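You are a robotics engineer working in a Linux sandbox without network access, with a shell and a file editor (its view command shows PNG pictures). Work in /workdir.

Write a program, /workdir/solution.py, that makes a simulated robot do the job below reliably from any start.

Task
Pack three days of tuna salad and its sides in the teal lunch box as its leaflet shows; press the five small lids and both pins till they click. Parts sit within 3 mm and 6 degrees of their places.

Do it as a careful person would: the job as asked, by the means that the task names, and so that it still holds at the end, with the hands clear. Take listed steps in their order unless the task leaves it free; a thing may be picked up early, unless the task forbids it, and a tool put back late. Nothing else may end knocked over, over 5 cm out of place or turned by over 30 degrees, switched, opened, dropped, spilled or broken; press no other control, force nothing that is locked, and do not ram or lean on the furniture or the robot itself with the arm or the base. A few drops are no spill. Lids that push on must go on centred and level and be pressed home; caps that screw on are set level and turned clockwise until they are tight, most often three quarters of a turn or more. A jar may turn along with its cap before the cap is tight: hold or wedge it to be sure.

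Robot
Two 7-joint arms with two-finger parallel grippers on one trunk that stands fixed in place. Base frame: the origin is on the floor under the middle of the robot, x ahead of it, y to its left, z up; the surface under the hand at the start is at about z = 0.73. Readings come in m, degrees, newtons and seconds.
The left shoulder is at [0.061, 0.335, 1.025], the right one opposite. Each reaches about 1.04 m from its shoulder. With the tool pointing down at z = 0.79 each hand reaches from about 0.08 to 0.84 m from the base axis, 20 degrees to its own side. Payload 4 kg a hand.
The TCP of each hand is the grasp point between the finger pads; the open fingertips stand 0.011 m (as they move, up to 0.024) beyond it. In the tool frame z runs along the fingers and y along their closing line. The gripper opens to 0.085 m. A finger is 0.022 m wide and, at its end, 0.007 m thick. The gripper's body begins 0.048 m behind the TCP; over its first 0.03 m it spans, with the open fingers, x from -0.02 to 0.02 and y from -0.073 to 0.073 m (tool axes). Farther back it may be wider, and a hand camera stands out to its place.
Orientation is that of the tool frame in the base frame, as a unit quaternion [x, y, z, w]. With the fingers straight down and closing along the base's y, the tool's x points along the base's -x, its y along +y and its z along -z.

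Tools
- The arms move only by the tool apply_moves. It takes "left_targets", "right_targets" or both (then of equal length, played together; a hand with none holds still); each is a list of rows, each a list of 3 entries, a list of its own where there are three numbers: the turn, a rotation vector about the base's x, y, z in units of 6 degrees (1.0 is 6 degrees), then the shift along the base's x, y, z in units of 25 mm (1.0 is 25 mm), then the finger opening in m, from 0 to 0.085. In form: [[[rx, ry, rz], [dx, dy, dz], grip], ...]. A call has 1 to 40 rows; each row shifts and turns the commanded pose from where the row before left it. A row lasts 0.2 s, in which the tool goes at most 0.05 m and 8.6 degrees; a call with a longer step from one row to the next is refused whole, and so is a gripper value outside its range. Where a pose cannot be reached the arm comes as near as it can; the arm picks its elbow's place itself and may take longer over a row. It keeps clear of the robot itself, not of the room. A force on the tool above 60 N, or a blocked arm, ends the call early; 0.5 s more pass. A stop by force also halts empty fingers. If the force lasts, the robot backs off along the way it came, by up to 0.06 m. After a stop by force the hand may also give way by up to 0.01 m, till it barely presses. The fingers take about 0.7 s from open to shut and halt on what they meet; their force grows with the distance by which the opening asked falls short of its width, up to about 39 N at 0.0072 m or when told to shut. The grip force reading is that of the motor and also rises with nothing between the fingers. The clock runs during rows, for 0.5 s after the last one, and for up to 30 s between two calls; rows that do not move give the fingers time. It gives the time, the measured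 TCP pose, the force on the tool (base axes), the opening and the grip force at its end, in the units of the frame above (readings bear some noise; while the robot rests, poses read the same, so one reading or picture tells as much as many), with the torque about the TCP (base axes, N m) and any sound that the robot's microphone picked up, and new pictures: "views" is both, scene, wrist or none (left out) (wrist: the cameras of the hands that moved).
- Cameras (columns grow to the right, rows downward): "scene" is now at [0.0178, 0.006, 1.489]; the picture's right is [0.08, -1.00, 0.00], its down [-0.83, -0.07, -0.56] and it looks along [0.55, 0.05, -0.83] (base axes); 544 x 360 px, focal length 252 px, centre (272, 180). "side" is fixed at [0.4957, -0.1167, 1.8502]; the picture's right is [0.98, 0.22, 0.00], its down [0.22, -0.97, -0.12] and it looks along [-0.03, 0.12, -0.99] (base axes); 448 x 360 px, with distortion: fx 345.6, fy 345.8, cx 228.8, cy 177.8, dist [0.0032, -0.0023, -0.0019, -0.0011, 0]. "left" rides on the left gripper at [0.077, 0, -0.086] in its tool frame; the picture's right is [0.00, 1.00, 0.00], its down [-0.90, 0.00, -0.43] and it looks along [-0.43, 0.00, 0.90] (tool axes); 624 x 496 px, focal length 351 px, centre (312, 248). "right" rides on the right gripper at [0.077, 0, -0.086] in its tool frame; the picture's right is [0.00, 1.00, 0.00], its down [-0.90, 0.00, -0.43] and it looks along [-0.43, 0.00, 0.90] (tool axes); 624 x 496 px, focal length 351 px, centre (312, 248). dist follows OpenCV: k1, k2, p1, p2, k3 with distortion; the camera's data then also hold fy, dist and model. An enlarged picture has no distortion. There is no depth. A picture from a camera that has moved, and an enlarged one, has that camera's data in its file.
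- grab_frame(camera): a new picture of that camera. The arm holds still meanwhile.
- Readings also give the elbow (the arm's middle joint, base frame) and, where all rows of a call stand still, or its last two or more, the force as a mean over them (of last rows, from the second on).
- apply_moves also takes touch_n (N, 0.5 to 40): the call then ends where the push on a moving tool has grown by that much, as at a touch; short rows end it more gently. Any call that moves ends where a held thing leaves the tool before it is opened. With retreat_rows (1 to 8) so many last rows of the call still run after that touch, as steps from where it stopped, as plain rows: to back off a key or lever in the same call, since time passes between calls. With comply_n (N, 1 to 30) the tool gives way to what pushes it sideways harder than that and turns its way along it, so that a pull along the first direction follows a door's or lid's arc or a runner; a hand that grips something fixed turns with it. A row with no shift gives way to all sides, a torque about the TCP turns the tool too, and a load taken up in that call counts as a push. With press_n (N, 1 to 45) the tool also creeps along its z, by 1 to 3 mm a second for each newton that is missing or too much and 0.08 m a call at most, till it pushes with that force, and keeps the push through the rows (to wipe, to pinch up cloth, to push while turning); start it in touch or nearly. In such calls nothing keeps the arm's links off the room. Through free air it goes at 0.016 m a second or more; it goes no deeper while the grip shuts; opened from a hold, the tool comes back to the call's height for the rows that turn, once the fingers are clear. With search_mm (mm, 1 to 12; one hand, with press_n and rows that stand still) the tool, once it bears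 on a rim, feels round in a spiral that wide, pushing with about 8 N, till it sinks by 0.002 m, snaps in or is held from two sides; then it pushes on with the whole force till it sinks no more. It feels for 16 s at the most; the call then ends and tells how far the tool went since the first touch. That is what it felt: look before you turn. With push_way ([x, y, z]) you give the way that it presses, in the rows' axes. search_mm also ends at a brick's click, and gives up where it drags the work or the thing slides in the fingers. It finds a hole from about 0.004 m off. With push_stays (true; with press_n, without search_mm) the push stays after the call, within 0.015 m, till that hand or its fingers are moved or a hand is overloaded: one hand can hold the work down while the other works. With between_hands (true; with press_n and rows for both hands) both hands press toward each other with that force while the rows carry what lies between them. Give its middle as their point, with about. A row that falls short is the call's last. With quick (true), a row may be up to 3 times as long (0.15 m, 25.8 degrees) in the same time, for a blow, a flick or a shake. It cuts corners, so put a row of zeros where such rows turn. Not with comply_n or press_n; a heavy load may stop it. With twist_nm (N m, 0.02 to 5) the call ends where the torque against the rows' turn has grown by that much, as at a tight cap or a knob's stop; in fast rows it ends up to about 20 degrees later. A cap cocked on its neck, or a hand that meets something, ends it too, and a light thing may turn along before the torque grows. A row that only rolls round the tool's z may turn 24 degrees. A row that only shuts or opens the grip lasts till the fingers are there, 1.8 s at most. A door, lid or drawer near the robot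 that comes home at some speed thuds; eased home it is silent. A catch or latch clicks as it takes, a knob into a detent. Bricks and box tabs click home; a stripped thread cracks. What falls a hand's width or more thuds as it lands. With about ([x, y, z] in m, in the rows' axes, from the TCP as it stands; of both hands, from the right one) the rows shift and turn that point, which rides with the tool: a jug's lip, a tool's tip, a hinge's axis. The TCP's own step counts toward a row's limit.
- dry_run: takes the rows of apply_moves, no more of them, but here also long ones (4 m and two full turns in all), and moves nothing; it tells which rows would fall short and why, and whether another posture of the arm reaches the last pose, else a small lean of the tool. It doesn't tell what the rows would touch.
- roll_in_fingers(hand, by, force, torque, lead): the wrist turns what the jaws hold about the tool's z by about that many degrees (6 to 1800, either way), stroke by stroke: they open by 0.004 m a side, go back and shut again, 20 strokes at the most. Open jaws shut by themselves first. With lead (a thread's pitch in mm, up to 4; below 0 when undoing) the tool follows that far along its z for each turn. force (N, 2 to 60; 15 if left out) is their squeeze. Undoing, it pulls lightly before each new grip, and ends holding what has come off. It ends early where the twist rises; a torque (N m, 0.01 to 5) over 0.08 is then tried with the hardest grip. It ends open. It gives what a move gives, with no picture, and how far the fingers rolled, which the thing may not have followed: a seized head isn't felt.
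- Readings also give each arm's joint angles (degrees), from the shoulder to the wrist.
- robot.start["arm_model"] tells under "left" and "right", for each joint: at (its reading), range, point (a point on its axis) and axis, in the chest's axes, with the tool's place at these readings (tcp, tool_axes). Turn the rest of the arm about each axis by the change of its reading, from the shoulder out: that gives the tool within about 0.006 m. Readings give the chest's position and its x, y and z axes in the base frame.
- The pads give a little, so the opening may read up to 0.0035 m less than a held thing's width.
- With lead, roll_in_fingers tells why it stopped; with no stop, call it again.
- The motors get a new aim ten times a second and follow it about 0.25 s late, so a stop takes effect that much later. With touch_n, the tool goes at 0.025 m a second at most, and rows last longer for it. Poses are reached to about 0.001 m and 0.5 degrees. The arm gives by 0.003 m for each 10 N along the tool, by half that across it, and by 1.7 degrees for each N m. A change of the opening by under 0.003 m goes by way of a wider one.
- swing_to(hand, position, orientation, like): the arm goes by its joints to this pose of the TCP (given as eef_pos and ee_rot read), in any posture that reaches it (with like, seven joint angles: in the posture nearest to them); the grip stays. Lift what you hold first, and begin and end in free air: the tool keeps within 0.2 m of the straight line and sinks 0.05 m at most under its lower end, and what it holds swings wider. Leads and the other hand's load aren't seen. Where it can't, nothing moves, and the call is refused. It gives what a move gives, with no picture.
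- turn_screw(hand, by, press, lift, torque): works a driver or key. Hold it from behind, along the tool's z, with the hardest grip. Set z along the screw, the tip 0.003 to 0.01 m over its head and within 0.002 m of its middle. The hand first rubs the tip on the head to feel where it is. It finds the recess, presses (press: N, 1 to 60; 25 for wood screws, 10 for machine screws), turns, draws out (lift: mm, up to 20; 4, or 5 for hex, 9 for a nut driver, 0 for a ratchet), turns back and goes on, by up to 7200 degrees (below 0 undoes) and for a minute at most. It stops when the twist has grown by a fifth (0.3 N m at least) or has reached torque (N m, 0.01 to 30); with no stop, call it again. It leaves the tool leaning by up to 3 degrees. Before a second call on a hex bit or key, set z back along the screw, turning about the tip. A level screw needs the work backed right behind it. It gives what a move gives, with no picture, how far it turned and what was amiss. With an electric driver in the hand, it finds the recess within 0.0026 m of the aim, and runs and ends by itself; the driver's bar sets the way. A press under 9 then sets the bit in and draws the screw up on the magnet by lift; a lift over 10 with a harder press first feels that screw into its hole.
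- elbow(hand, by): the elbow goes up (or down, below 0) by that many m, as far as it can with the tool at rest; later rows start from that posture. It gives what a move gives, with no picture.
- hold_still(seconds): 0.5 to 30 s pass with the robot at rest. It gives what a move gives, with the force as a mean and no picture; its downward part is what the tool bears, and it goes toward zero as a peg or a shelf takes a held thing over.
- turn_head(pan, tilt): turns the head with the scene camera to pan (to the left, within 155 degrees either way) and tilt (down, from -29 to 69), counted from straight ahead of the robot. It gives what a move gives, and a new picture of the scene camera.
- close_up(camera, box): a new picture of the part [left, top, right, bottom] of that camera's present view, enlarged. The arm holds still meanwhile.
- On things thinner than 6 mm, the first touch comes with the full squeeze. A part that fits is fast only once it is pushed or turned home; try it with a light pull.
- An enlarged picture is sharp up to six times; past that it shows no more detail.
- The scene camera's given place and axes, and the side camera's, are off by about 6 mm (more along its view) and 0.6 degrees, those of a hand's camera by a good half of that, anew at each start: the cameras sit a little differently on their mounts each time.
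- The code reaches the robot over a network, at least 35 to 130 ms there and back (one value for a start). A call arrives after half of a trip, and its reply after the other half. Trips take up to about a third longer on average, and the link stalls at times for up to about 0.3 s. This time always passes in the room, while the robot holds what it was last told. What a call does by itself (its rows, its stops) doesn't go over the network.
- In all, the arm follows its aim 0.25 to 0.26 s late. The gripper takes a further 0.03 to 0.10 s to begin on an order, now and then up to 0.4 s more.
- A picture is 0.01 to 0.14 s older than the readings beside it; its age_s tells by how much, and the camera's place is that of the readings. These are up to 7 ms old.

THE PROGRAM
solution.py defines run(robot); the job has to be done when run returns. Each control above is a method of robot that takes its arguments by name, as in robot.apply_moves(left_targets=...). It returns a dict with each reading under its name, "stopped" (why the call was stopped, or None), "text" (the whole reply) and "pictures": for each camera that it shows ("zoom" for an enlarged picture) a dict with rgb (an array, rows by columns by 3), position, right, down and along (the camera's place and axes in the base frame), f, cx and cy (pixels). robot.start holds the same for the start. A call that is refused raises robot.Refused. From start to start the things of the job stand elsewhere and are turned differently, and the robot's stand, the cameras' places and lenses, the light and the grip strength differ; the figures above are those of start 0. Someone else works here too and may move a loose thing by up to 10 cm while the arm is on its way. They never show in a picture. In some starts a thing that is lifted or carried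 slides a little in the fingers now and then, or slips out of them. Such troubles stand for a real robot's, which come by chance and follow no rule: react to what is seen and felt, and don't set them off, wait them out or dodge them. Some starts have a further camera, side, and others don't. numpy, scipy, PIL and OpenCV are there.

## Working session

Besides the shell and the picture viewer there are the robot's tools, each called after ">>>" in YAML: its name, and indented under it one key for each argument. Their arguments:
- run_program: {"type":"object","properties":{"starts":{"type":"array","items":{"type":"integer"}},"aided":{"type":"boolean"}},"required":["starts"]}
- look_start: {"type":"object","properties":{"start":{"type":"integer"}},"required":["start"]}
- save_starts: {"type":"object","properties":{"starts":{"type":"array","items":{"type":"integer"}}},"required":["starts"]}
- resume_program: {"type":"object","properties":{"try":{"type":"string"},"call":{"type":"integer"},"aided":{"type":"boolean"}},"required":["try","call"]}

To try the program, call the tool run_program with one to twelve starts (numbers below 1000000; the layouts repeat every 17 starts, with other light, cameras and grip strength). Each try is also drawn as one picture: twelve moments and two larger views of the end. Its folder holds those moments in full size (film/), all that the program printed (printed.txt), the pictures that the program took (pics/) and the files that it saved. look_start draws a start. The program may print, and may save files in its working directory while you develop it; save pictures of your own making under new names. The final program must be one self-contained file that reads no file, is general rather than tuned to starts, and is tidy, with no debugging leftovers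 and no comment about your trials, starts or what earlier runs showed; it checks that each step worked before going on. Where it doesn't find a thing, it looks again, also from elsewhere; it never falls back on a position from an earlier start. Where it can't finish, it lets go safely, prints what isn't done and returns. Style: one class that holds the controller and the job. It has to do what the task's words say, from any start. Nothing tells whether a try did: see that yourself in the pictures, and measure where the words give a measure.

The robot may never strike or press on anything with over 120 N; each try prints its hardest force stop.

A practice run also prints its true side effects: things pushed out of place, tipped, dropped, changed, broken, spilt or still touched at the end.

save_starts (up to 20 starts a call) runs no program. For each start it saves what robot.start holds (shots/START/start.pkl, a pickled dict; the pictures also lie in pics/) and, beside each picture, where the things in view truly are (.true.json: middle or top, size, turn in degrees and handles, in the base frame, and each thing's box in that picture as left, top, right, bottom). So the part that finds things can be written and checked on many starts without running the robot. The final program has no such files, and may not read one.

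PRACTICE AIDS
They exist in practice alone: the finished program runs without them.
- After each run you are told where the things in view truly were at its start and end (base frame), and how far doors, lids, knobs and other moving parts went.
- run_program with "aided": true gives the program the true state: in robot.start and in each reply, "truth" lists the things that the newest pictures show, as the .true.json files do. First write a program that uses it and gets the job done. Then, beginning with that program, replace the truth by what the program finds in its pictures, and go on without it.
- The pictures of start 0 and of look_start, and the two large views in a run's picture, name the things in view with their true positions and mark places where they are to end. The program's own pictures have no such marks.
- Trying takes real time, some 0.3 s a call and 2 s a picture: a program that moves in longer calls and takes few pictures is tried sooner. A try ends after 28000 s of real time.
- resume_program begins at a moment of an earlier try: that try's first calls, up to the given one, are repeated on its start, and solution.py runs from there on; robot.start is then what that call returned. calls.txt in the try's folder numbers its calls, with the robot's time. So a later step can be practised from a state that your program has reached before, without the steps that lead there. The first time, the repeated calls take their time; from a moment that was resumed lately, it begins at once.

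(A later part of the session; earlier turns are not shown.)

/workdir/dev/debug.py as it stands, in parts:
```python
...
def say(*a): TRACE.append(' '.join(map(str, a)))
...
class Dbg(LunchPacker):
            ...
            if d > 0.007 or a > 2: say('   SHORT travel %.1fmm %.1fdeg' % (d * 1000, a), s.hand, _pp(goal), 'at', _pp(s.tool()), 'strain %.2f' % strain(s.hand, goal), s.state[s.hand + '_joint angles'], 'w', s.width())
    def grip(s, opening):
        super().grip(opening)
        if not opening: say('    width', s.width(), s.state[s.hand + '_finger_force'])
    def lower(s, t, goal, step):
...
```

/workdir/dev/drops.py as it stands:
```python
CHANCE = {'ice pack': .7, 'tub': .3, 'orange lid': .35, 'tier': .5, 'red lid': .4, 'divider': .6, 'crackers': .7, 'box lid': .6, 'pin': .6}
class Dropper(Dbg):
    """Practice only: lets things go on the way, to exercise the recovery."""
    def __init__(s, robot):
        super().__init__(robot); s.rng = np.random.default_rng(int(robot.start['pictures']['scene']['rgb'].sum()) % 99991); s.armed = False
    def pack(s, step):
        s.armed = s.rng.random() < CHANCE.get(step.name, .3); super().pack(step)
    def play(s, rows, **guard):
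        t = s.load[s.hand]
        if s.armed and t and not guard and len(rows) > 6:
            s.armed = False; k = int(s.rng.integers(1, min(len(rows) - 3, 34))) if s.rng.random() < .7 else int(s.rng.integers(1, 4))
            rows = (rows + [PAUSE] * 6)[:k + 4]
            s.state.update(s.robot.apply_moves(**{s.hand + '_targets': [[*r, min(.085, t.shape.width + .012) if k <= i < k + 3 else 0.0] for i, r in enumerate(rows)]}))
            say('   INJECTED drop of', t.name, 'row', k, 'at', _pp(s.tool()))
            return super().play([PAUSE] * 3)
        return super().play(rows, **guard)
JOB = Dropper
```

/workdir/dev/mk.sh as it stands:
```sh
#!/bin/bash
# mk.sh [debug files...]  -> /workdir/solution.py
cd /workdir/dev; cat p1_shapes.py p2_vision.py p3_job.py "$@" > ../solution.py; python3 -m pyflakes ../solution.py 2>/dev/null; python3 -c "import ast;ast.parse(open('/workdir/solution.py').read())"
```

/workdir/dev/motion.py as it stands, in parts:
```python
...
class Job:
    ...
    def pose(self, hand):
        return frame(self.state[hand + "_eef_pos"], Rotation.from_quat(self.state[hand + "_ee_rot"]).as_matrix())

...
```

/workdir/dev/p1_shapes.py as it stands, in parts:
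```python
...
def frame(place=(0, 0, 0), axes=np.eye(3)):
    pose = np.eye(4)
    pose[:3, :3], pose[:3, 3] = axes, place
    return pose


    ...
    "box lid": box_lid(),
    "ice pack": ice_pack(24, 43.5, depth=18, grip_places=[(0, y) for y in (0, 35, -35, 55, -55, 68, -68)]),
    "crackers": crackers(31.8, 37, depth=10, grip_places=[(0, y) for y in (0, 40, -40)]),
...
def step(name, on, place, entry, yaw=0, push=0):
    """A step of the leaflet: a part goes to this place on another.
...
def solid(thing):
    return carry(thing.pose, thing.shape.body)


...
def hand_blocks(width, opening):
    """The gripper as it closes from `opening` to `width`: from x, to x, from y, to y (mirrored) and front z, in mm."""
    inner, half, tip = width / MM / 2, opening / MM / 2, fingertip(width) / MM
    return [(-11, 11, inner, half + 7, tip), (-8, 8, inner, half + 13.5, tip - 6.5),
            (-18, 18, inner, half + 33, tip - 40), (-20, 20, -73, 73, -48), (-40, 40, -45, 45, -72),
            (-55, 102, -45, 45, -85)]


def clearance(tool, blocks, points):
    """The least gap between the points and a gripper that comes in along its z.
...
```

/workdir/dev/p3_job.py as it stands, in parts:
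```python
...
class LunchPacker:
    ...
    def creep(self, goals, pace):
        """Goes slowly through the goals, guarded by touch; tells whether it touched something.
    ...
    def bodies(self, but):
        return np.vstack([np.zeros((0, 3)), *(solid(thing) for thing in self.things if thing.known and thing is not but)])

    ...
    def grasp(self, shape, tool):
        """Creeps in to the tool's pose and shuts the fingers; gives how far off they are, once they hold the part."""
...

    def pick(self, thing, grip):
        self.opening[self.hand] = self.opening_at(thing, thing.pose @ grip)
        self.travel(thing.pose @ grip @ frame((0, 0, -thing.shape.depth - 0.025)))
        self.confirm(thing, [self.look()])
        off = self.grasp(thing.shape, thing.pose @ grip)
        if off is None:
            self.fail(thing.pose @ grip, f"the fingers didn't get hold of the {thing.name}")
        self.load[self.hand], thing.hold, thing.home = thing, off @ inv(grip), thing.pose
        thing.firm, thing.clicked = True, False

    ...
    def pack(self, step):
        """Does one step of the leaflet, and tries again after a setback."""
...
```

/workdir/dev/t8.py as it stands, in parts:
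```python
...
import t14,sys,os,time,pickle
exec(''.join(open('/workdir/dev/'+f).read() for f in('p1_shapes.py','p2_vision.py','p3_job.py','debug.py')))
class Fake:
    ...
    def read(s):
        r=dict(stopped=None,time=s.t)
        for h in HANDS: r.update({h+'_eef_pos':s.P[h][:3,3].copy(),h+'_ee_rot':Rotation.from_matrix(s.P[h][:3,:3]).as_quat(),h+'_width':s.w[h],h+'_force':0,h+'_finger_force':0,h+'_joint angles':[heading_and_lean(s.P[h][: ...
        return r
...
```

```bash
cd /workdir/dev && export OMP_NUM_THREADS=1 && cat > sub.py <<'E'
def sub(f,*pairs):
    s=open('/workdir/dev/'+f).read()
    for a,b in pairs:
        assert s.count(a)==1,(f,a,s.count(a))
        s=s.replace(a,b)
    open('/workdir/dev/'+f,'w').write(s)
E
python3 - <<'E'
from sub import sub
sub('p1_shapes.py',("for y in (0, 35, -35, 55, -55, 68, -68)]","for y in (0, 35, -35, 55, -55)]"))
sub('p3_job.py',
('''    def pick(self, thing, grip):
''','''    def make_room(self, thing, tool):
        """If a taller neighbour leaves a finger no room, spreads the fingers over the thing to ease it aside."""
        shape, opening, around = thing.shape, self.opening[self.hand], self.bodies(thing)
        taller = around[around[:, 2] > solid(thing)[:, 2].max() + 0.004]
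        if clearance(tool, hand_blocks(shape.width, opening), taller) < 0.001:
            self.grip(max(0.0, shape.width - 0.02))
            self.creep([tool @ frame((0, 0, -shape.depth - 0.003))], pace=0.004)
            self.grip(opening + 0.01)
            self.grip(opening)

    def pick(self, thing, grip):
'''),
("""        off = self.grasp(thing.shape, thing.pose @ grip)
""","""        self.make_room(thing, thing.pose @ grip)
        off = self.grasp(thing.shape, thing.pose @ grip)
"""))
sub('drops.py',("s.armed = s.rng.random() < CHANCE.get(step.name, .3); super().pack(step)",
"""spared = any(norm(s.stack[0].pose[:2, 3] - p) < 0.012 for p in SPARED)
        s.armed = s.rng.random() < CHANCE.get(step.name, .3) and not spared; super().pack(step)"""),
("class Dropper","SPARED = [(0.552, 0.145), (0.64, 0.153), (0.502, 0.245), (0.679, 0.128)]\nclass Dropper"))
sub('debug.py',("""    def grip(s, opening):
        super().grip(opening)
""","""    def make_room(s, t, tool):
        n = s.robot.n; super().make_room(t, tool)
        if s.robot.n > n: say('    SPREAD', s.state[s.hand + '_force'])
    def grip(s, opening):
        super().grip(opening)
"""))
sub('an',("/!!|SHORT|","/!!|SPREAD|INJECTED|TURN|turned|sightings|SHORT|"))
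E
timeout 500 python3 t8.py 019_start10 019_start5 | grep -v "plan \(tub\|orange\|red\)" | cut -c1-150; ./mk.sh debug.py drops.py
```

```text
===== 019_start10 t=432 views 61 calls 179 span 0.715
#0 identify 37s red lid [0.266, -0.169, 0.736] t19 ; tub [0.632, -0.021, 0.737] t16 ; box [0.502, 0.245, 0.742] t0 ; tier [0.524, 0.52, 0.742] t0 ; bo
mapped 0 6768 (np.float64(0.73), np.float64(0.742))
  plan ice pack left [0.388, 0.267, 0.792] h-90 l10 -> [0.54, 0.242, 0.797] h-90 l10 FINAL (0.8s) t=0 o9 z0.87 o5
  plan tier left [0.593, 0.52, 0.788] h90 l0 -> [0.571, 0.245, 0.84] h90 l0 FINAL (0.2s) t=142 o9 z0.87 o9
  plan mustard left [0.375, -0.063, 0.786] h-117 l0 -> [0.471, 0.311, 0.844] h54 l0 FINAL (2.7s) t=164 o9 z0.90 o5
  plan mayonnaise left [0.366, 0.078, 0.786] h-126 l0 -> [0.533, 0.311, 0.844] h54 l0 FINAL (2.6s) t=183 o9 z0.90 o5
  plan onion left [0.399, -0.209, 0.774] h-126 l0 -> [0.471, 0.179, 0.844] h-54 l0 FINAL (2.5s) t=250 o9 z0.90 o6
  plan celery left [0.33, -0.204, 0.774] h-126 l0 -> [0.533, 0.179, 0.844] h-54 l0 FINAL (2.4s) t=270 o9 z0.90 o6
  plan divider left [0.29, 0.269, 0.795] h-90 l20 -> [0.508, 0.278, 0.848] h0 l20 FINAL (0.2s) t=287 o9 z0.91 o5
  plan divider right [0.33, 0.267, 0.795] h90 l10 -> [0.499, 0.212, 0.849] h0 l10 FINAL (0.2s) t=309 o9 z0.91 o8
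  plan crackers left [0.336, 0.145, 0.793] h0 l10 -> [0.505, 0.245, 0.851] h0 l10 FINAL (0.6s) t=338 o9 z0.91 o4
  plan box lid left [0.352, 0.523, 0.784] h90 l10 -> [0.502, 0.248, 0.877] h90 l10 FINAL (0.1s) t=363 o9 z0.90 o9
  plan pin left [0.3, 0.078, 0.833] h-135 l10 -> [0.502, 0.357, 0.874] h90 l10 FINAL (2.7s) t=386 o9 z0.96 o5
  plan pin left [0.3, 0.028, 0.833] h-135 l10 -> [0.502, 0.132, 0.874] h-90 l10 FINAL (3.0s) t=407 o9 z0.96 o5
!! The lunch box is packed and pinned shut.
The lunch box is packed and pinned shut.
The lunch box is packed and pinned shut.
===== 019_start5 t=466 views 65 calls 198 span 0.733
#0 identify 40s onion [0.767, -0.135, 0.744] t82 ; box [0.64, 0.153, 0.742] t0 ; tier [0.659, 0.428, 0.742] t0 ; box lid [0.484, 0.461, 0.742] t0 ; ic
mapped 0 4757 (np.float64(0.73), np.float64(0.742))
  plan ice pack left [0.525, 0.177, 0.792] h-89 l0 -> [0.677, 0.154, 0.797] h-89 l0 FINAL (0.7s) t=0 o9 z0.87 o5
!! SPAN 0.7266655421257628 [0.633, 0.001, 0.84] h-6 l11
!! SPAN 0.7305719840147862 [0.629, -0.013, 0.84] h2 l12
!! SPAN 0.7328003836175127 [0.625, -0.027, 0.84] h10 l13
!! SPAN 0.733206811309469 [0.621, -0.041, 0.84] h17 l14
!! SPAN 0.7317037664861097 [0.617, -0.055, 0.84] h25 l15
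!! SPAN 0.728263904249231 [0.613, -0.068, 0.84] h33 l16 z0.86 o7
  plan tier left [0.59, 0.428, 0.788] h-89 l0 -> [0.571, 0.153, 0.84] h-89 l0 FINAL (0.2s) t=150 o9 z0.87 o9
  plan mustard left [0.497, -0.036, 0.786] h-27 l0 -> [0.608, 0.219, 0.844] h55 l0 FINAL (3.5s) t=172 o9 z0.90 o5
  plan mayonnaise left [0.442, -0.209, 0.786] h-117 l0 -> [0.67, 0.22, 0.844] h55 l0 FINAL (2.6s) t=188 o9 z0.90 o5
  plan onion right [0.788, -0.134, 0.763] h3 l23 -> [0.516, -0.017, 0.774] h-44 l23 rest (15.8s) t=267 o9 z0.83 o4
  plan onion right [0.527, -0.031, 0.77] h-45 l51 -> [0.61, 0.078, 0.841] h91 l33 FINAL (17.1s) t=285 o9 z0.90 o6
  plan celery left [0.701, -0.069, 0.785] h-72 l20 -> [0.668, 0.092, 0.843] h-53 l20 FINAL (1.9s) t=305 o9 z0.90 o7
  plan divider left [0.467, 0.185, 0.795] h91 l10 -> [0.643, 0.186, 0.849] h1 l10 FINAL (0.1s) t=326 o9 z0.91 o6
  plan divider left [0.427, 0.184, 0.795] h91 l10 -> [0.643, 0.12, 0.849] h1 l10 FINAL (0.1s) t=351 o9 z0.91 o8
  plan crackers left [0.471, 0.052, 0.793] h1 l0 -> [0.64, 0.153, 0.851] h1 l0 FINAL (0.4s) t=376 o9 z0.91 o4
  plan box lid left [0.484, 0.458, 0.784] h-90 l10 -> [0.64, 0.15, 0.877] h-89 l10 FINAL (0.1s) t=397 o9 z0.90 o9
  plan pin left [0.44, -0.017, 0.833] h-117 l10 -> [0.639, 0.266, 0.874] h91 l10 FINAL (2.2s) t=420 o9 z0.96 o5
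  plan pin right [0.439, -0.063, 0.833] h-18 l10 -> [0.641, 0.041, 0.874] h91 l10 FINAL (2.2s) t=441 o9 z0.96 o5
!! The lunch box is packed and pinned shut.
```

>>> run_program:
  starts: [12,5,10,8,34,35,36,37,38,40,41,43]
  aided: true

```text
start 12: the program ran to its end; ended at 89 s after 36 calls; force stops 0; side effects: none; picture: runs/020_start12/film.png
truly, at the start (base frame, m): teal lunch box middle [0.552, 0.145, 0.771], turned -90.0 degrees; ice pack middle [0.438, 0.17, 0.764], turned -90.0 degrees; tuna salad tub middle [0.602, -0.04, 0.762], turned -90.0 degrees; tuna salad tub middle [0.63, -0.12, 0.762], turned 24.0 degrees; tuna salad tub middle [0.684, -0.247, 0.756], turned -28.0 degrees; green upper tier middle [0.574, 0.42, 0.765], turned -90.0 degrees; tier divider middle [0.34, 0.175, 0.765], turned 0.0 degrees; tier divider middle [0.38, 0.175, 0.765], turned 0.0 degrees; mayonnaise pot middle [0.41, -0.082, 0.759], turned 2.0 degrees; mustard pot middle [0.353, -0.226, 0.759], turned -109.0 degrees; diced celery pot middle [0.55, -0.289, 0.747], turned -114.0 degrees; diced onion pot middle [0.432, -0.231, 0.759], turned -90.0 degrees; cracker stack middle [0.382, 0.045, 0.761], turned -90.0 degrees; lunch box lid middle [0.402, 0.42, 0.758], turned -90.0 degrees; salad tub lid middle [0.507, -0.057, 0.747], turned -70.0 degrees; salad tub lid middle [0.42, -0.319, 0.735], turned -61.0 degrees
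truly, at the end (base frame, m): teal lunch box middle [0.552, 0.145, 0.771], turned -90.0 degrees; ice pack middle [0.438, 0.17, 0.764], turned -90.0 degrees; tuna salad tub middle [0.602, -0.04, 0.762], turned -90.0 degrees; tuna salad tub middle [0.63, -0.12, 0.762], turned 24.0 degrees; tuna salad tub middle [0.684, -0.247, 0.756], turned -28.0 degrees; green upper tier middle [0.574, 0.42, 0.765], turned -90.0 degrees; tier divider middle [0.34, 0.175, 0.765], turned 0.0 degrees; tier divider middle [0.38, 0.175, 0.765], turned 0.0 degrees; mayonnaise pot middle [0.41, -0.082, 0.759], turned 2.0 degrees; mustard pot middle [0.353, -0.226, 0.759], turned -109.0 degrees; diced celery pot middle [0.55, -0.289, 0.747], turned -114.0 degrees; diced onion pot middle [0.432, -0.231, 0.759], turned -90.0 degrees; cracker stack middle [0.382, 0.045, 0.761], turned -90.0 degrees; lunch box lid middle [0.402, 0.42, 0.758], turned -90.0 degrees; salad tub lid middle [0.507, -0.057, 0.747], turned -70.0 degrees; salad tub lid middle [0.42, -0.319, 0.735], turned -61.0 degrees
ng, [self.look()])
    ~~~~~~~~~~~~^^^^^^^^^^^^^^^^^^^^^^
  File "solution.py", line 993, in confirm
    off = self.refit(thing, views)
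  File "solution.py", line 1379, in refit
    say('   #%d refit %s sure %.2f%s like %.2f d %s tilt %.1f %s' % (s.keep('refit', t, V, before, pose, sure), t.name, sure, 'w' * wide, likeness(V, t.shape, pose), _mm((pose - before)[:3, 3]), tilt(pose), s.err(t)))
                                                                                                                              ~~~~^~~~~~
TypeError: can't multiply sequence by non-int of type 'numpy.bool'

start 5: the program ran to its end; ended at 94 s after 36 calls; force stops 0; side effects: none; picture: runs/020_start5/film.png
truly, at the start (base frame, m): teal lunch box middle [0.64, 0.153, 0.771], turned -89.0 degrees; ice pack middle [0.525, 0.177, 0.764], turned -89.0 degrees; tuna salad tub middle [0.69, -0.19, 0.762], turned -61.0 degrees; tuna salad tub middle [0.589, -0.14, 0.762], turned -179.0 degrees; tuna salad tub middle [0.524, -0.23, 0.762], turned -65.0 degrees; green upper tier middle [0.659, 0.428, 0.765], turned -89.0 degrees; tier divider middle [0.427, 0.181, 0.765], turned 1.0 degrees; tier divider middle [0.467, 0.181, 0.765], turned 1.0 degrees; mayonnaise pot middle [0.441, -0.209, 0.759], turned 179.0 degrees; mustard pot middle [0.497, -0.036, 0.759], turned 48.0 degrees; diced celery pot middle [0.703, -0.074, 0.759], turned -131.0 degrees; diced onion pot middle [0.784, -0.135, 0.746], turned 95.0 degrees; cracker stack middle [0.471, 0.052, 0.761], turned -89.0 degrees; lunch box lid middle [0.484, 0.461, 0.758], turned -90.0 degrees; salad tub lid middle [0.662, -0.306, 0.735], turned -45.0 degrees; salad tub lid middle [0.592, -0.062, 0.747], turned -86.0 degrees
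truly, at the end (base frame, m): teal lunch box middle [0.64, 0.153, 0.771], turned -89.0 degrees; ice pack middle [0.525, 0.177, 0.764], turned -89.0 degrees; tuna salad tub middle [0.69, -0.19, 0.762], turned -61.0 degrees; tuna salad tub middle [0.589, -0.14, 0.762], turned -179.0 degrees; tuna salad tub middle [0.524, -0.23, 0.762], turned -65.0 degrees; green upper tier middle [0.659, 0.428, 0.765], turned -89.0 degrees; tier divider middle [0.427, 0.181, 0.765], turned 1.0 degrees; tier divider middle [0.467, 0.181, 0.765], turned 1.0 degrees; mayonnaise pot middle [0.441, -0.209, 0.759], turned 179.0 degrees; mustard pot middle [0.497, -0.036, 0.759], turned 48.0 degrees; diced celery pot middle [0.703, -0.074, 0.759], turned -131.0 degrees; diced onion pot middle [0.784, -0.135, 0.746], turned 95.0 degrees; cracker stack middle [0.471, 0.052, 0.761], turned -89.0 degrees; lunch box lid middle [0.484, 0.461, 0.758], turned -90.0 degrees; salad tub lid middle [0.662, -0.306, 0.735], turned -45.0 degrees; salad tub lid middle [0.592, -0.062, 0.747], turned -86.0 degrees
ng, [self.look()])
    ~~~~~~~~~~~~^^^^^^^^^^^^^^^^^^^^^^
  File "solution.py", line 993, in confirm
    off = self.refit(thing, views)
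  File "solution.py", line 1379, in refit
    say('   #%d refit %s sure %.2f%s like %.2f d %s tilt %.1f %s' % (s.keep('refit', t, V, before, pose, sure), t.name, sure, 'w' * wide, likeness(V, t.shape, pose), _mm((pose - before)[:3, 3]), tilt(pose), s.err(t)))
                                                                                                                              ~~~~^~~~~~
TypeError: can't multiply sequence by non-int of type 'numpy.bool'

start 10: the program ran to its end; ended at 87 s after 36 calls; force stops 0; side effects: none; picture: runs/020_start10/film.png
truly, at the start (base frame, m): teal lunch box middle [0.502, 0.245, 0.771], turned -90.0 degrees; ice pack middle [0.388, 0.27, 0.764], turned -90.0 degrees; tuna salad tub middle [0.638, -0.021, 0.756], turned -160.0 degrees; tuna salad tub middle [0.54, 0.068, 0.762], turned -2.0 degrees; tuna salad tub middle [0.471, -0.021, 0.762], turned -35.0 degrees; green upper tier middle [0.524, 0.52, 0.765], turned -90.0 degrees; tier divider middle [0.29, 0.275, 0.765], turned 0.0 degrees; tier divider middle [0.33, 0.275, 0.765], turned 0.0 degrees; mayonnaise pot middle [0.366, 0.078, 0.759], turned -122.0 degrees; mustard pot middle [0.375, -0.063, 0.759], turned 144.0 degrees; diced celery pot middle [0.33, -0.204, 0.747], turned 131.0 degrees; diced onion pot middle [0.399, -0.209, 0.747], turned -11.0 degrees; cracker stack middle [0.332, 0.145, 0.761], turned -90.0 degrees; lunch box lid middle [0.352, 0.52, 0.758], turned -90.0 degrees; salad tub lid middle [0.46, 0.06, 0.747], turned -90.0 degrees; salad tub lid middle [0.758, -0.069, 0.735], turned 3.0 degrees
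truly, at the end (base frame, m): teal lunch box middle [0.502, 0.245, 0.771], turned -90.0 degrees; ice pack middle [0.388, 0.27, 0.764], turned -90.0 degrees; tuna salad tub middle [0.638, -0.021, 0.756], turned -160.0 degrees; tuna salad tub middle [0.54, 0.068, 0.762], turned -2.0 degrees; tuna salad tub middle [0.471, -0.021, 0.762], turned -35.0 degrees; green upper tier middle [0.524, 0.52, 0.765], turned -90.0 degrees; tier divider middle [0.29, 0.275, 0.765], turned 0.0 degrees; tier divider middle [0.33, 0.275, 0.765], turned 0.0 degrees; mayonnaise pot middle [0.366, 0.078, 0.759], turned -122.0 degrees; mustard pot middle [0.375, -0.063, 0.759], turned 144.0 degrees; diced celery pot middle [0.33, -0.204, 0.747], turned 131.0 degrees; diced onion pot middle [0.399, -0.209, 0.747], turned -11.0 degrees; cracker stack middle [0.332, 0.145, 0.761], turned -90.0 degrees; lunch box lid middle [0.352, 0.52, 0.758], turned -90.0 degrees; salad tub lid middle [0.46, 0.06, 0.747], turned -90.0 degrees; salad tub lid middle [0.758, -0.069, 0.735], turned 3.0 degrees
ng, [self.look()])
    ~~~~~~~~~~~~^^^^^^^^^^^^^^^^^^^^^^
  File "solution.py", line 993, in confirm
    off = self.refit(thing, views)
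  File "solution.py", line 1379, in refit
    say('   #%d refit %s sure %.2f%s like %.2f d %s tilt %.1f %s' % (s.keep('refit', t, V, before, pose, sure), t.name, sure, 'w' * wide, likeness(V, t.shape, pose), _mm((pose - before)[:3, 3]), tilt(pose), s.err(t)))
                                                                                                                              ~~~~^~~~~~
TypeError: can't multiply sequence by non-int of type 'numpy.bool'

start 8: the program ran to its end; ended at 92 s after 36 calls; force stops 0; side effects: none; picture: runs/020_start8/film.png
truly, at the start (base frame, m): teal lunch box middle [0.679, 0.128, 0.771], turned -87.0 degrees; ice pack middle [0.527, 0.132, 0.764], turned -90.0 degrees; tuna salad tub middle [0.721, -0.097, 0.762], turned -172.0 degrees; tuna salad tub middle [0.522, -0.371, 0.75], turned 156.0 degrees; tuna salad tub middle [0.775, -0.18, 0.756], turned -50.0 degrees; green upper tier middle [0.661, 0.383, 0.765], turned -90.0 degrees; tier divider middle [0.429, 0.136, 0.765], turned 0.0 degrees; tier divider middle [0.469, 0.137, 0.765], turned 0.0 degrees; mayonnaise pot middle [0.526, -0.075, 0.759], turned 127.0 degrees; mustard pot middle [0.435, -0.364, 0.747], turned 93.0 degrees; diced celery pot middle [0.708, -0.349, 0.746], turned -178.0 degrees; diced onion pot middle [0.643, -0.24, 0.759], turned -1.0 degrees; cracker stack middle [0.471, 0.007, 0.761], turned -90.0 degrees; lunch box lid middle [0.489, 0.382, 0.758], turned -90.0 degrees; salad tub lid middle [0.6, -0.078, 0.747], turned -90.0 degrees; salad tub lid middle [0.6, -0.166, 0.747], turned -90.0 degrees
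truly, at the end (base frame, m): teal lunch box middle [0.679, 0.128, 0.771], turned -87.0 degrees; ice pack middle [0.527, 0.132, 0.764], turned -90.0 degrees; tuna salad tub middle [0.721, -0.097, 0.762], turned -172.0 degrees; tuna salad tub middle [0.522, -0.371, 0.75], turned 156.0 degrees; tuna salad tub middle [0.775, -0.18, 0.756], turned -50.0 degrees; green upper tier middle [0.661, 0.383, 0.765], turned -90.0 degrees; tier divider middle [0.429, 0.136, 0.765], turned 0.0 degrees; tier divider middle [0.469, 0.137, 0.765], turned 0.0 degrees; mayonnaise pot middle [0.526, -0.075, 0.759], turned 127.0 degrees; mustard pot middle [0.435, -0.364, 0.747], turned 93.0 degrees; diced celery pot middle [0.708, -0.349, 0.746], turned -178.0 degrees; diced onion pot middle [0.643, -0.24, 0.759], turned -1.0 degrees; cracker stack middle [0.471, 0.007, 0.761], turned -90.0 degrees; lunch box lid middle [0.489, 0.382, 0.758], turned -90.0 degrees; salad tub lid middle [0.6, -0.078, 0.747], turned -90.0 degrees; salad tub lid middle [0.6, -0.166, 0.747], turned -90.0 degrees
ng, [self.look()])
    ~~~~~~~~~~~~^^^^^^^^^^^^^^^^^^^^^^
  File "solution.py", line 993, in confirm
    off = self.refit(thing, views)
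  File "solution.py", line 1379, in refit
    say('   #%d refit %s sure %.2f%s like %.2f d %s tilt %.1f %s' % (s.keep('refit', t, V, before, pose, sure), t.name, sure, 'w' * wide, likeness(V, t.shape, pose), _mm((pose - before)[:3, 3]), tilt(pose), s.err(t)))
                                                                                                                              ~~~~^~~~~~
TypeError: can't multiply sequence by non-int of type 'numpy.bool'

start 34: the program ran to its end; ended at 93 s after 36 calls; force stops 0; side effects: none; picture: runs/020_start34/film.png
truly, at the start (base frame, m): teal lunch box middle [0.602, 0.095, 0.771], turned -90.0 degrees; ice pack middle [0.488, 0.12, 0.764], turned -90.0 degrees; tuna salad tub middle [0.652, -0.09, 0.762], turned -90.0 degrees; tuna salad tub middle [0.609, -0.354, 0.75], turned 131.0 degrees; tuna salad tub middle [0.738, -0.285, 0.75], turned -152.0 degrees; green upper tier middle [0.624, 0.37, 0.765], turned -90.0 degrees; tier divider middle [0.39, 0.125, 0.765], turned 0.0 degrees; tier divider middle [0.43, 0.125, 0.765], turned 0.0 degrees; mayonnaise pot middle [0.583, -0.08, 0.759], turned 84.0 degrees; mustard pot middle [0.377, -0.252, 0.759], turned 72.0 degrees; diced celery pot middle [0.66, -0.179, 0.759], turned -86.0 degrees; diced onion pot middle [0.38, -0.361, 0.747], turned 52.0 degrees; cracker stack middle [0.432, -0.005, 0.761], turned -90.0 degrees; lunch box lid middle [0.452, 0.37, 0.758], turned -90.0 degrees; salad tub lid middle [0.735, -0.16, 0.741], turned -5.0 degrees; salad tub lid middle [0.56, -0.178, 0.747], turned -90.0 degrees
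truly, at the end (base frame, m): teal lunch box middle [0.602, 0.095, 0.771], turned -90.0 degrees; ice pack middle [0.488, 0.12, 0.764], turned -90.0 degrees; tuna salad tub middle [0.652, -0.09, 0.762], turned -90.0 degrees; tuna salad tub middle [0.609, -0.354, 0.75], turned 131.0 degrees; tuna salad tub middle [0.738, -0.285, 0.75], turned -152.0 degrees; green upper tier middle [0.624, 0.37, 0.765], turned -90.0 degrees; tier divider middle [0.39, 0.125, 0.765], turned 0.0 degrees; tier divider middle [0.43, 0.125, 0.765], turned 0.0 degrees; mayonnaise pot middle [0.583, -0.08, 0.759], turned 84.0 degrees; mustard pot middle [0.377, -0.252, 0.759], turned 72.0 degrees; diced celery pot middle [0.66, -0.179, 0.759], turned -86.0 degrees; diced onion pot middle [0.38, -0.361, 0.747], turned 52.0 degrees; cracker stack middle [0.432, -0.005, 0.761], turned -90.0 degrees; lunch box lid middle [0.452, 0.37, 0.758], turned -90.0 degrees; salad tub lid middle [0.735, -0.16, 0.741], turned -5.0 degrees; salad tub lid middle [0.56, -0.178, 0.747], turned -90.0 degrees
ng, [self.look()])
    ~~~~~~~~~~~~^^^^^^^^^^^^^^^^^^^^^^
  File "solution.py", line 993, in confirm
    off = self.refit(thing, views)
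  File "solution.py", line 1379, in refit
    say('   #%d refit %s sure %.2f%s like %.2f d %s tilt %.1f %s' % (s.keep('refit', t, V, before, pose, sure), t.name, sure, 'w' * wide, likeness(V, t.shape, pose), _mm((pose - before)[:3, 3]), tilt(pose), s.err(t)))
                                                                                                                              ~~~~^~~~~~
TypeError: can't multiply sequence by non-int of type 'numpy.bool'

start 35: the program ran to its end; ended at 95 s after 36 calls; force stops 0; side effects: none; picture: runs/020_start35/film.png
truly, at the start (base frame, m): teal lunch box middle [0.552, 0.195, 0.771], turned -90.0 degrees; ice pack middle [0.438, 0.22, 0.764], turned -90.0 degrees; tuna salad tub middle [0.536, -0.271, 0.75], turned 12.0 degrees; tuna salad tub middle [0.686, -0.066, 0.756], turned 2.0 degrees; tuna salad tub middle [0.507, -0.158, 0.762], turned -83.0 degrees; green upper tier middle [0.574, 0.47, 0.765], turned -90.0 degrees; tier divider middle [0.34, 0.225, 0.765], turned 0.0 degrees; tier divider middle [0.38, 0.225, 0.765], turned 0.0 degrees; mayonnaise pot middle [0.431, -0.133, 0.759], turned 138.0 degrees; mustard pot middle [0.317, -0.231, 0.747], turned -8.0 degrees; diced celery pot middle [0.682, -0.155, 0.747], turned -60.0 degrees; diced onion pot middle [0.42, -0.049, 0.759], turned 140.0 degrees; cracker stack middle [0.382, 0.095, 0.761], turned -90.0 degrees; lunch box lid middle [0.402, 0.47, 0.758], turned -90.0 degrees; salad tub lid middle [0.419, -0.292, 0.735], turned 90.0 degrees; salad tub lid middle [0.573, 0.002, 0.747], turned 102.0 degrees
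truly, at the end (base frame, m): teal lunch box middle [0.552, 0.195, 0.771], turned -90.0 degrees; ice pack middle [0.438, 0.22, 0.764], turned -90.0 degrees; tuna salad tub middle [0.536, -0.271, 0.75], turned 12.0 degrees; tuna salad tub middle [0.686, -0.066, 0.756], turned 2.0 degrees; tuna salad tub middle [0.507, -0.158, 0.762], turned -83.0 degrees; green upper tier middle [0.574, 0.47, 0.765], turned -90.0 degrees; tier divider middle [0.34, 0.225, 0.765], turned 0.0 degrees; tier divider middle [0.38, 0.225, 0.765], turned 0.0 degrees; mayonnaise pot middle [0.431, -0.133, 0.759], turned 138.0 degrees; mustard pot middle [0.317, -0.231, 0.747], turned -8.0 degrees; diced celery pot middle [0.682, -0.155, 0.747], turned -60.0 degrees; diced onion pot middle [0.42, -0.049, 0.759], turned 140.0 degrees; cracker stack middle [0.382, 0.095, 0.761], turned -90.0 degrees; lunch box lid middle [0.402, 0.47, 0.758], turned -90.0 degrees; salad tub lid middle [0.419, -0.292, 0.735], turned 90.0 degrees; salad tub lid middle [0.573, 0.002, 0.747], turned 102.0 degrees
ng, [self.look()])
    ~~~~~~~~~~~~^^^^^^^^^^^^^^^^^^^^^^
  File "solution.py", line 993, in confirm
    off = self.refit(thing, views)
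  File "solution.py", line 1379, in refit
    say('   #%d refit %s sure %.2f%s like %.2f d %s tilt %.1f %s' % (s.keep('refit', t, V, before, pose, sure), t.name, sure, 'w' * wide, likeness(V, t.shape, pose), _mm((pose - before)[:3, 3]), tilt(pose), s.err(t)))
                                                                                                                              ~~~~^~~~~~
TypeError: can't multiply sequence by non-int of type 'numpy.bool'

start 36: the program ran to its end; ended at 93 s after 36 calls; force stops 0; side effects: none; picture: runs/020_start36/film.png
truly, at the start (base frame, m): teal lunch box middle [0.602, 0.095, 0.771], turned -90.0 degrees; ice pack middle [0.488, 0.12, 0.764], turned -90.0 degrees; tuna salad tub middle [0.628, -0.087, 0.762], turned -102.0 degrees; tuna salad tub middle [0.652, -0.178, 0.762], turned -90.0 degrees; tuna salad tub middle [0.652, -0.266, 0.762], turned -90.0 degrees; green upper tier middle [0.633, 0.434, 0.765], turned 91.0 degrees; tier divider middle [0.39, 0.125, 0.765], turned 0.0 degrees; tier divider middle [0.43, 0.125, 0.765], turned 0.0 degrees; mayonnaise pot middle [0.593, -0.378, 0.747], turned 56.0 degrees; mustard pot middle [0.473, -0.094, 0.759], turned -116.0 degrees; diced celery pot middle [0.491, -0.364, 0.747], turned 172.0 degrees; diced onion pot middle [0.729, -0.324, 0.747], turned 87.0 degrees; cracker stack middle [0.461, 0.24, 0.761], turned -70.0 degrees; lunch box lid middle [0.454, 0.428, 0.758], turned -96.0 degrees; salad tub lid middle [0.732, -0.241, 0.742], turned -111.0 degrees; salad tub lid middle [0.56, -0.178, 0.747], turned -90.0 degrees
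truly, at the end (base frame, m): teal lunch box middle [0.602, 0.095, 0.771], turned -90.0 degrees; ice pack middle [0.488, 0.12, 0.764], turned -90.0 degrees; tuna salad tub middle [0.628, -0.087, 0.762], turned -102.0 degrees; tuna salad tub middle [0.652, -0.178, 0.762], turned -90.0 degrees; tuna salad tub middle [0.652, -0.266, 0.762], turned -90.0 degrees; green upper tier middle [0.633, 0.434, 0.765], turned 91.0 degrees; tier divider middle [0.39, 0.125, 0.765], turned 0.0 degrees; tier divider middle [0.43, 0.125, 0.765], turned 0.0 degrees; mayonnaise pot middle [0.593, -0.378, 0.747], turned 56.0 degrees; mustard pot middle [0.473, -0.094, 0.759], turned -116.0 degrees; diced celery pot middle [0.491, -0.364, 0.747], turned 172.0 degrees; diced onion pot middle [0.729, -0.324, 0.747], turned 87.0 degrees; cracker stack middle [0.461, 0.24, 0.761], turned -70.0 degrees; lunch box lid middle [0.454, 0.428, 0.758], turned -96.0 degrees; salad tub lid middle [0.732, -0.241, 0.742], turned -111.0 degrees; salad tub lid middle [0.56, -0.178, 0.747], turned -90.0 degrees
ng, [self.look()])
    ~~~~~~~~~~~~^^^^^^^^^^^^^^^^^^^^^^
  File "solution.py", line 993, in confirm
    off = self.refit(thing, views)
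  File "solution.py", line 1379, in refit
    say('   #%d refit %s sure %.2f%s like %.2f d %s tilt %.1f %s' % (s.keep('refit', t, V, before, pose, sure), t.name, sure, 'w' * wide, likeness(V, t.shape, pose), _mm((pose - before)[:3, 3]), tilt(pose), s.err(t)))
                                                                                                                              ~~~~^~~~~~
TypeError: can't multiply sequence by non-int of type 'numpy.bool'

start 37: the program ran to its end; ended at 94 s after 36 calls; force stops 0; side effects: none; picture: runs/020_start37/film.png
truly, at the start (base frame, m): teal lunch box middle [0.598, 0.209, 0.771], turned -90.0 degrees; ice pack middle [0.484, 0.234, 0.764], turned -90.0 degrees; tuna salad tub middle [0.648, 0.024, 0.762], turned -90.0 degrees; tuna salad tub middle [0.648, -0.064, 0.762], turned -90.0 degrees; tuna salad tub middle [0.749, -0.157, 0.75], turned 167.0 degrees; green upper tier middle [0.619, 0.484, 0.765], turned -90.0 degrees; tier divider middle [0.386, 0.238, 0.765], turned 0.0 degrees; tier divider middle [0.426, 0.238, 0.765], turned 0.0 degrees; mayonnaise pot middle [0.468, -0.183, 0.759], turned 14.0 degrees; mustard pot middle [0.578, -0.059, 0.759], turned 58.0 degrees; diced celery pot middle [0.67, -0.147, 0.759], turned 170.0 degrees; diced onion pot middle [0.407, -0.251, 0.747], turned -126.0 degrees; cracker stack middle [0.428, 0.109, 0.761], turned -90.0 degrees; lunch box lid middle [0.447, 0.483, 0.758], turned -90.0 degrees; salad tub lid middle [0.556, 0.024, 0.747], turned -90.0 degrees; salad tub lid middle [0.493, -0.297, 0.735], turned -18.0 degrees
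truly, at the end (base frame, m): teal lunch box middle [0.598, 0.209, 0.771], turned -90.0 degrees; ice pack middle [0.484, 0.234, 0.764], turned -90.0 degrees; tuna salad tub middle [0.648, 0.024, 0.762], turned -90.0 degrees; tuna salad tub middle [0.648, -0.064, 0.762], turned -90.0 degrees; tuna salad tub middle [0.749, -0.157, 0.75], turned 167.0 degrees; green upper tier middle [0.619, 0.484, 0.765], turned -90.0 degrees; tier divider middle [0.386, 0.238, 0.765], turned 0.0 degrees; tier divider middle [0.426, 0.238, 0.765], turned 0.0 degrees; mayonnaise pot middle [0.468, -0.183, 0.759], turned 14.0 degrees; mustard pot middle [0.578, -0.059, 0.759], turned 58.0 degrees; diced celery pot middle [0.67, -0.147, 0.759], turned 170.0 degrees; diced onion pot middle [0.407, -0.251, 0.747], turned -126.0 degrees; cracker stack middle [0.428, 0.109, 0.761], turned -90.0 degrees; lunch box lid middle [0.447, 0.483, 0.758], turned -90.0 degrees; salad tub lid middle [0.556, 0.024, 0.747], turned -90.0 degrees; salad tub lid middle [0.493, -0.297, 0.735], turned -18.0 degrees
ng, [self.look()])
    ~~~~~~~~~~~~^^^^^^^^^^^^^^^^^^^^^^
  File "solution.py", line 993, in confirm
    off = self.refit(thing, views)
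  File "solution.py", line 1379, in refit
    say('   #%d refit %s sure %.2f%s like %.2f d %s tilt %.1f %s' % (s.keep('refit', t, V, before, pose, sure), t.name, sure, 'w' * wide, likeness(V, t.shape, pose), _mm((pose - before)[:3, 3]), tilt(pose), s.err(t)))
                                                                                                                              ~~~~^~~~~~
TypeError: can't multiply sequence by non-int of type 'numpy.bool'

start 38: the program ran to its end; ended at 274 s after 136 calls; force stops 0; side effects: none; picture: runs/020_start38/film.png
truly, at the start (base frame, m): teal lunch box middle [0.652, 0.095, 0.771], turned -90.0 degrees; ice pack middle [0.538, 0.12, 0.764], turned -90.0 degrees; tuna salad tub middle [0.792, -0.233, 0.75], turned -109.0 degrees; tuna salad tub middle [0.699, -0.148, 0.762], turned 31.0 degrees; tuna salad tub middle [0.592, -0.379, 0.75], turned 117.0 degrees; green upper tier middle [0.669, 0.459, 0.765], turned 92.0 degrees; tier divider middle [0.44, 0.125, 0.765], turned 0.0 degrees; tier divider middle [0.48, 0.125, 0.765], turned 0.0 degrees; mayonnaise pot middle [0.675, -0.077, 0.759], turned -78.0 degrees; mustard pot middle [0.748, -0.359, 0.747], turned -6.0 degrees; diced celery pot middle [0.467, -0.334, 0.747], turned 148.0 degrees; diced onion pot middle [0.68, -0.251, 0.759], turned -27.0 degrees; cracker stack middle [0.482, -0.005, 0.761], turned -90.0 degrees; lunch box lid middle [0.48, 0.415, 0.758], turned -78.0 degrees; salad tub lid middle [0.581, -0.084, 0.747], turned -29.0 degrees; salad tub lid middle [0.61, -0.178, 0.747], turned -90.0 degrees
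truly, at the end (base frame, m): teal lunch box middle [0.652, 0.095, 0.771], turned -90.0 degrees; ice pack middle [0.538, 0.12, 0.764], turned -90.0 degrees; tuna salad tub middle [0.792, -0.233, 0.75], turned -109.0 degrees; tuna salad tub middle [0.699, -0.148, 0.762], turned 31.0 degrees; tuna salad tub middle [0.592, -0.379, 0.75], turned 117.0 degrees; green upper tier middle [0.669, 0.459, 0.765], turned 92.0 degrees; tier divider middle [0.44, 0.125, 0.765], turned 0.0 degrees; tier divider middle [0.48, 0.125, 0.765], turned 0.0 degrees; mayonnaise pot middle [0.675, -0.077, 0.759], turned -78.0 degrees; mustard pot middle [0.748, -0.359, 0.747], turned -6.0 degrees; diced celery pot middle [0.467, -0.334, 0.747], turned 148.0 degrees; diced onion pot middle [0.68, -0.251, 0.759], turned -27.0 degrees; cracker stack middle [0.482, -0.005, 0.761], turned -90.0 degrees; lunch box lid middle [0.48, 0.415, 0.758], turned -78.0 degrees; salad tub lid middle [0.581, -0.084, 0.747], turned -29.0 degrees; salad tub lid middle [0.61, -0.178, 0.747], turned -90.0 degrees
Stopped: can't find the mustard. Not done: ice pack, tub, tub, tub, orange lid, orange lid, orange lid, tier, mustard, mayonnaise, red lid, red lid, onion, celery, divide

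start 40: the program ran to its end; ended at 96 s after 36 calls; force stops 0; side effects: none; picture: runs/020_start40/film.png
truly, at the start (base frame, m): teal lunch box middle [0.594, 0.161, 0.771], turned -89.0 degrees; ice pack middle [0.479, 0.183, 0.764], turned -89.0 degrees; tuna salad tub middle [0.648, -0.022, 0.762], turned -89.0 degrees; tuna salad tub middle [0.745, -0.117, 0.75], turned 24.0 degrees; tuna salad tub middle [0.595, -0.229, 0.762], turned -39.0 degrees; green upper tier middle [0.632, 0.509, 0.765], turned 175.0 degrees; tier divider middle [0.381, 0.186, 0.765], turned 1.0 degrees; tier divider middle [0.421, 0.187, 0.765], turned 1.0 degrees; mayonnaise pot middle [0.454, -0.061, 0.759], turned -39.0 degrees; mustard pot middle [0.681, -0.29, 0.747], turned -10.0 degrees; diced celery pot middle [0.495, -0.292, 0.747], turned -163.0 degrees; diced onion pot middle [0.657, -0.097, 0.759], turned -135.0 degrees; cracker stack middle [0.454, 0.07, 0.761], turned 99.0 degrees; lunch box lid middle [0.396, 0.501, 0.757], turned 94.0 degrees; salad tub lid middle [0.556, -0.025, 0.747], turned -89.0 degrees; salad tub lid middle [0.559, -0.113, 0.747], turned -89.0 degrees
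truly, at the end (base frame, m): teal lunch box middle [0.594, 0.161, 0.771], turned -89.0 degrees; ice pack middle [0.479, 0.183, 0.764], turned -89.0 degrees; tuna salad tub middle [0.648, -0.022, 0.762], turned -89.0 degrees; tuna salad tub middle [0.745, -0.117, 0.75], turned 24.0 degrees; tuna salad tub middle [0.595, -0.229, 0.762], turned -39.0 degrees; green upper tier middle [0.632, 0.509, 0.765], turned 175.0 degrees; tier divider middle [0.381, 0.186, 0.765], turned 1.0 degrees; tier divider middle [0.421, 0.187, 0.765], turned 1.0 degrees; mayonnaise pot middle [0.454, -0.061, 0.759], turned -39.0 degrees; mustard pot middle [0.681, -0.29, 0.747], turned -10.0 degrees; diced celery pot middle [0.495, -0.292, 0.747], turned -163.0 degrees; diced onion pot middle [0.657, -0.097, 0.759], turned -135.0 degrees; cracker stack middle [0.454, 0.07, 0.761], turned 99.0 degrees; lunch box lid middle [0.396, 0.501, 0.757], turned 94.0 degrees; salad tub lid middle [0.556, -0.025, 0.747], turned -89.0 degrees; salad tub lid middle [0.559, -0.113, 0.747], turned -89.0 degrees
ng, [self.look()])
    ~~~~~~~~~~~~^^^^^^^^^^^^^^^^^^^^^^
  File "solution.py", line 993, in confirm
    off = self.refit(thing, views)
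  File "solution.py", line 1379, in refit
    say('   #%d refit %s sure %.2f%s like %.2f d %s tilt %.1f %s' % (s.keep('refit', t, V, before, pose, sure), t.name, sure, 'w' * wide, likeness(V, t.shape, pose), _mm((pose - before)[:3, 3]), tilt(pose), s.err(t)))
                                                                                                                              ~~~~^~~~~~
TypeError: can't multiply sequence by non-int of type 'numpy.bool'

start 41: the program ran to its end; ended at 92 s after 36 calls; force stops 0; side effects: none; picture: runs/020_start41/film.png
truly, at the start (base frame, m): teal lunch box middle [0.6, 0.196, 0.771], turned -90.0 degrees; ice pack middle [0.486, 0.221, 0.764], turned -90.0 degrees; tuna salad tub middle [0.636, -0.052, 0.762], turned -19.0 degrees; tuna salad tub middle [0.733, -0.101, 0.75], turned 173.0 degrees; tuna salad tub middle [0.736, -0.18, 0.75], turned -110.0 degrees; green upper tier middle [0.622, 0.471, 0.765], turned -90.0 degrees; tier divider middle [0.388, 0.226, 0.765], turned 0.0 degrees; tier divider middle [0.428, 0.226, 0.765], turned 0.0 degrees; mayonnaise pot middle [0.443, -0.092, 0.759], turned 148.0 degrees; mustard pot middle [0.537, -0.175, 0.759], turned 91.0 degrees; diced celery pot middle [0.362, -0.232, 0.747], turned -114.0 degrees; diced onion pot middle [0.582, -0.261, 0.747], turned 5.0 degrees; cracker stack middle [0.43, 0.096, 0.761], turned -90.0 degrees; lunch box lid middle [0.42, 0.552, 0.757], turned -83.0 degrees; salad tub lid middle [0.515, -0.007, 0.747], turned 137.0 degrees; salad tub lid middle [0.372, -0.085, 0.747], turned -6.0 degrees
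truly, at the end (base frame, m): teal lunch box middle [0.6, 0.196, 0.771], turned -90.0 degrees; ice pack middle [0.486, 0.221, 0.764], turned -90.0 degrees; tuna salad tub middle [0.636, -0.052, 0.762], turned -19.0 degrees; tuna salad tub middle [0.733, -0.101, 0.75], turned 173.0 degrees; tuna salad tub middle [0.736, -0.18, 0.75], turned -110.0 degrees; green upper tier middle [0.622, 0.471, 0.765], turned -90.0 degrees; tier divider middle [0.388, 0.226, 0.765], turned 0.0 degrees; tier divider middle [0.428, 0.226, 0.765], turned 0.0 degrees; mayonnaise pot middle [0.443, -0.092, 0.759], turned 148.0 degrees; mustard pot middle [0.537, -0.175, 0.759], turned 91.0 degrees; diced celery pot middle [0.362, -0.232, 0.747], turned -114.0 degrees; diced onion pot middle [0.582, -0.261, 0.747], turned 5.0 degrees; cracker stack middle [0.43, 0.096, 0.761], turned -90.0 degrees; lunch box lid middle [0.42, 0.552, 0.757], turned -83.0 degrees; salad tub lid middle [0.515, -0.007, 0.747], turned 137.0 degrees; salad tub lid middle [0.372, -0.085, 0.747], turned -6.0 degrees
ng, [self.look()])
    ~~~~~~~~~~~~^^^^^^^^^^^^^^^^^^^^^^
  File "solution.py", line 993, in confirm
    off = self.refit(thing, views)
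  File "solution.py", line 1379, in refit
    say('   #%d refit %s sure %.2f%s like %.2f d %s tilt %.1f %s' % (s.keep('refit', t, V, before, pose, sure), t.name, sure, 'w' * wide, likeness(V, t.shape, pose), _mm((pose - before)[:3, 3]), tilt(pose), s.err(t)))
                                                                                                                              ~~~~^~~~~~
TypeError: can't multiply sequence by non-int of type 'numpy.bool'

start 43: the program ran to its end; ended at 92 s after 36 calls; force stops 0; side effects: none; picture: runs/020_start43/film.png
truly, at the start (base frame, m): teal lunch box middle [0.602, 0.195, 0.771], turned -90.0 degrees; ice pack middle [0.488, 0.22, 0.764], turned -90.0 degrees; tuna salad tub middle [0.625, -0.253, 0.75], turned 179.0 degrees; tuna salad tub middle [0.704, -0.089, 0.762], turned 136.0 degrees; tuna salad tub middle [0.652, -0.166, 0.762], turned -90.0 degrees; green upper tier middle [0.624, 0.47, 0.765], turned -90.0 degrees; tier divider middle [0.39, 0.225, 0.765], turned 0.0 degrees; tier divider middle [0.43, 0.225, 0.765], turned 0.0 degrees; mayonnaise pot middle [0.482, 0.023, 0.759], turned -90.0 degrees; mustard pot middle [0.733, -0.222, 0.747], turned -32.0 degrees; diced celery pot middle [0.405, -0.255, 0.747], turned 143.0 degrees; diced onion pot middle [0.588, -0.07, 0.759], turned -76.0 degrees; cracker stack middle [0.432, 0.095, 0.761], turned -90.0 degrees; lunch box lid middle [0.452, 0.47, 0.758], turned -90.0 degrees; salad tub lid middle [0.56, 0.01, 0.747], turned -90.0 degrees; salad tub lid middle [0.512, -0.276, 0.735], turned 158.0 degrees
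truly, at the end (base frame, m): teal lunch box middle [0.602, 0.195, 0.771], turned -90.0 degrees; ice pack middle [0.488, 0.22, 0.764], turned -90.0 degrees; tuna salad tub middle [0.625, -0.253, 0.75], turned 179.0 degrees; tuna salad tub middle [0.704, -0.089, 0.762], turned 136.0 degrees; tuna salad tub middle [0.652, -0.166, 0.762], turned -90.0 degrees; green upper tier middle [0.624, 0.47, 0.765], turned -90.0 degrees; tier divider middle [0.39, 0.225, 0.765], turned 0.0 degrees; tier divider middle [0.43, 0.225, 0.765], turned 0.0 degrees; mayonnaise pot middle [0.482, 0.023, 0.759], turned -90.0 degrees; mustard pot middle [0.733, -0.222, 0.747], turned -32.0 degrees; diced celery pot middle [0.405, -0.255, 0.747], turned 143.0 degrees; diced onion pot middle [0.588, -0.07, 0.759], turned -76.0 degrees; cracker stack middle [0.432, 0.095, 0.761], turned -90.0 degrees; lunch box lid middle [0.452, 0.47, 0.758], turned -90.0 degrees; salad tub lid middle [0.56, 0.01, 0.747], turned -90.0 degrees; salad tub lid middle [0.512, -0.276, 0.735], turned 158.0 degrees
ng, [self.look()])
    ~~~~~~~~~~~~^^^^^^^^^^^^^^^^^^^^^^
  File "solution.py", line 993, in confirm
    off = self.refit(thing, views)
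  File "solution.py", line 1379, in refit
    say('   #%d refit %s sure %.2f%s like %.2f d %s tilt %.1f %s' % (s.keep('refit', t, V, before, pose, sure), t.name, sure, 'w' * wide, likeness(V, t.shape, pose), _mm((pose - before)[:3, 3]), tilt(pose), s.err(t)))
                                                                                                                              ~~~~^~~~~~
TypeError: can't multiply sequence by non-int of type 'numpy.bool'
```

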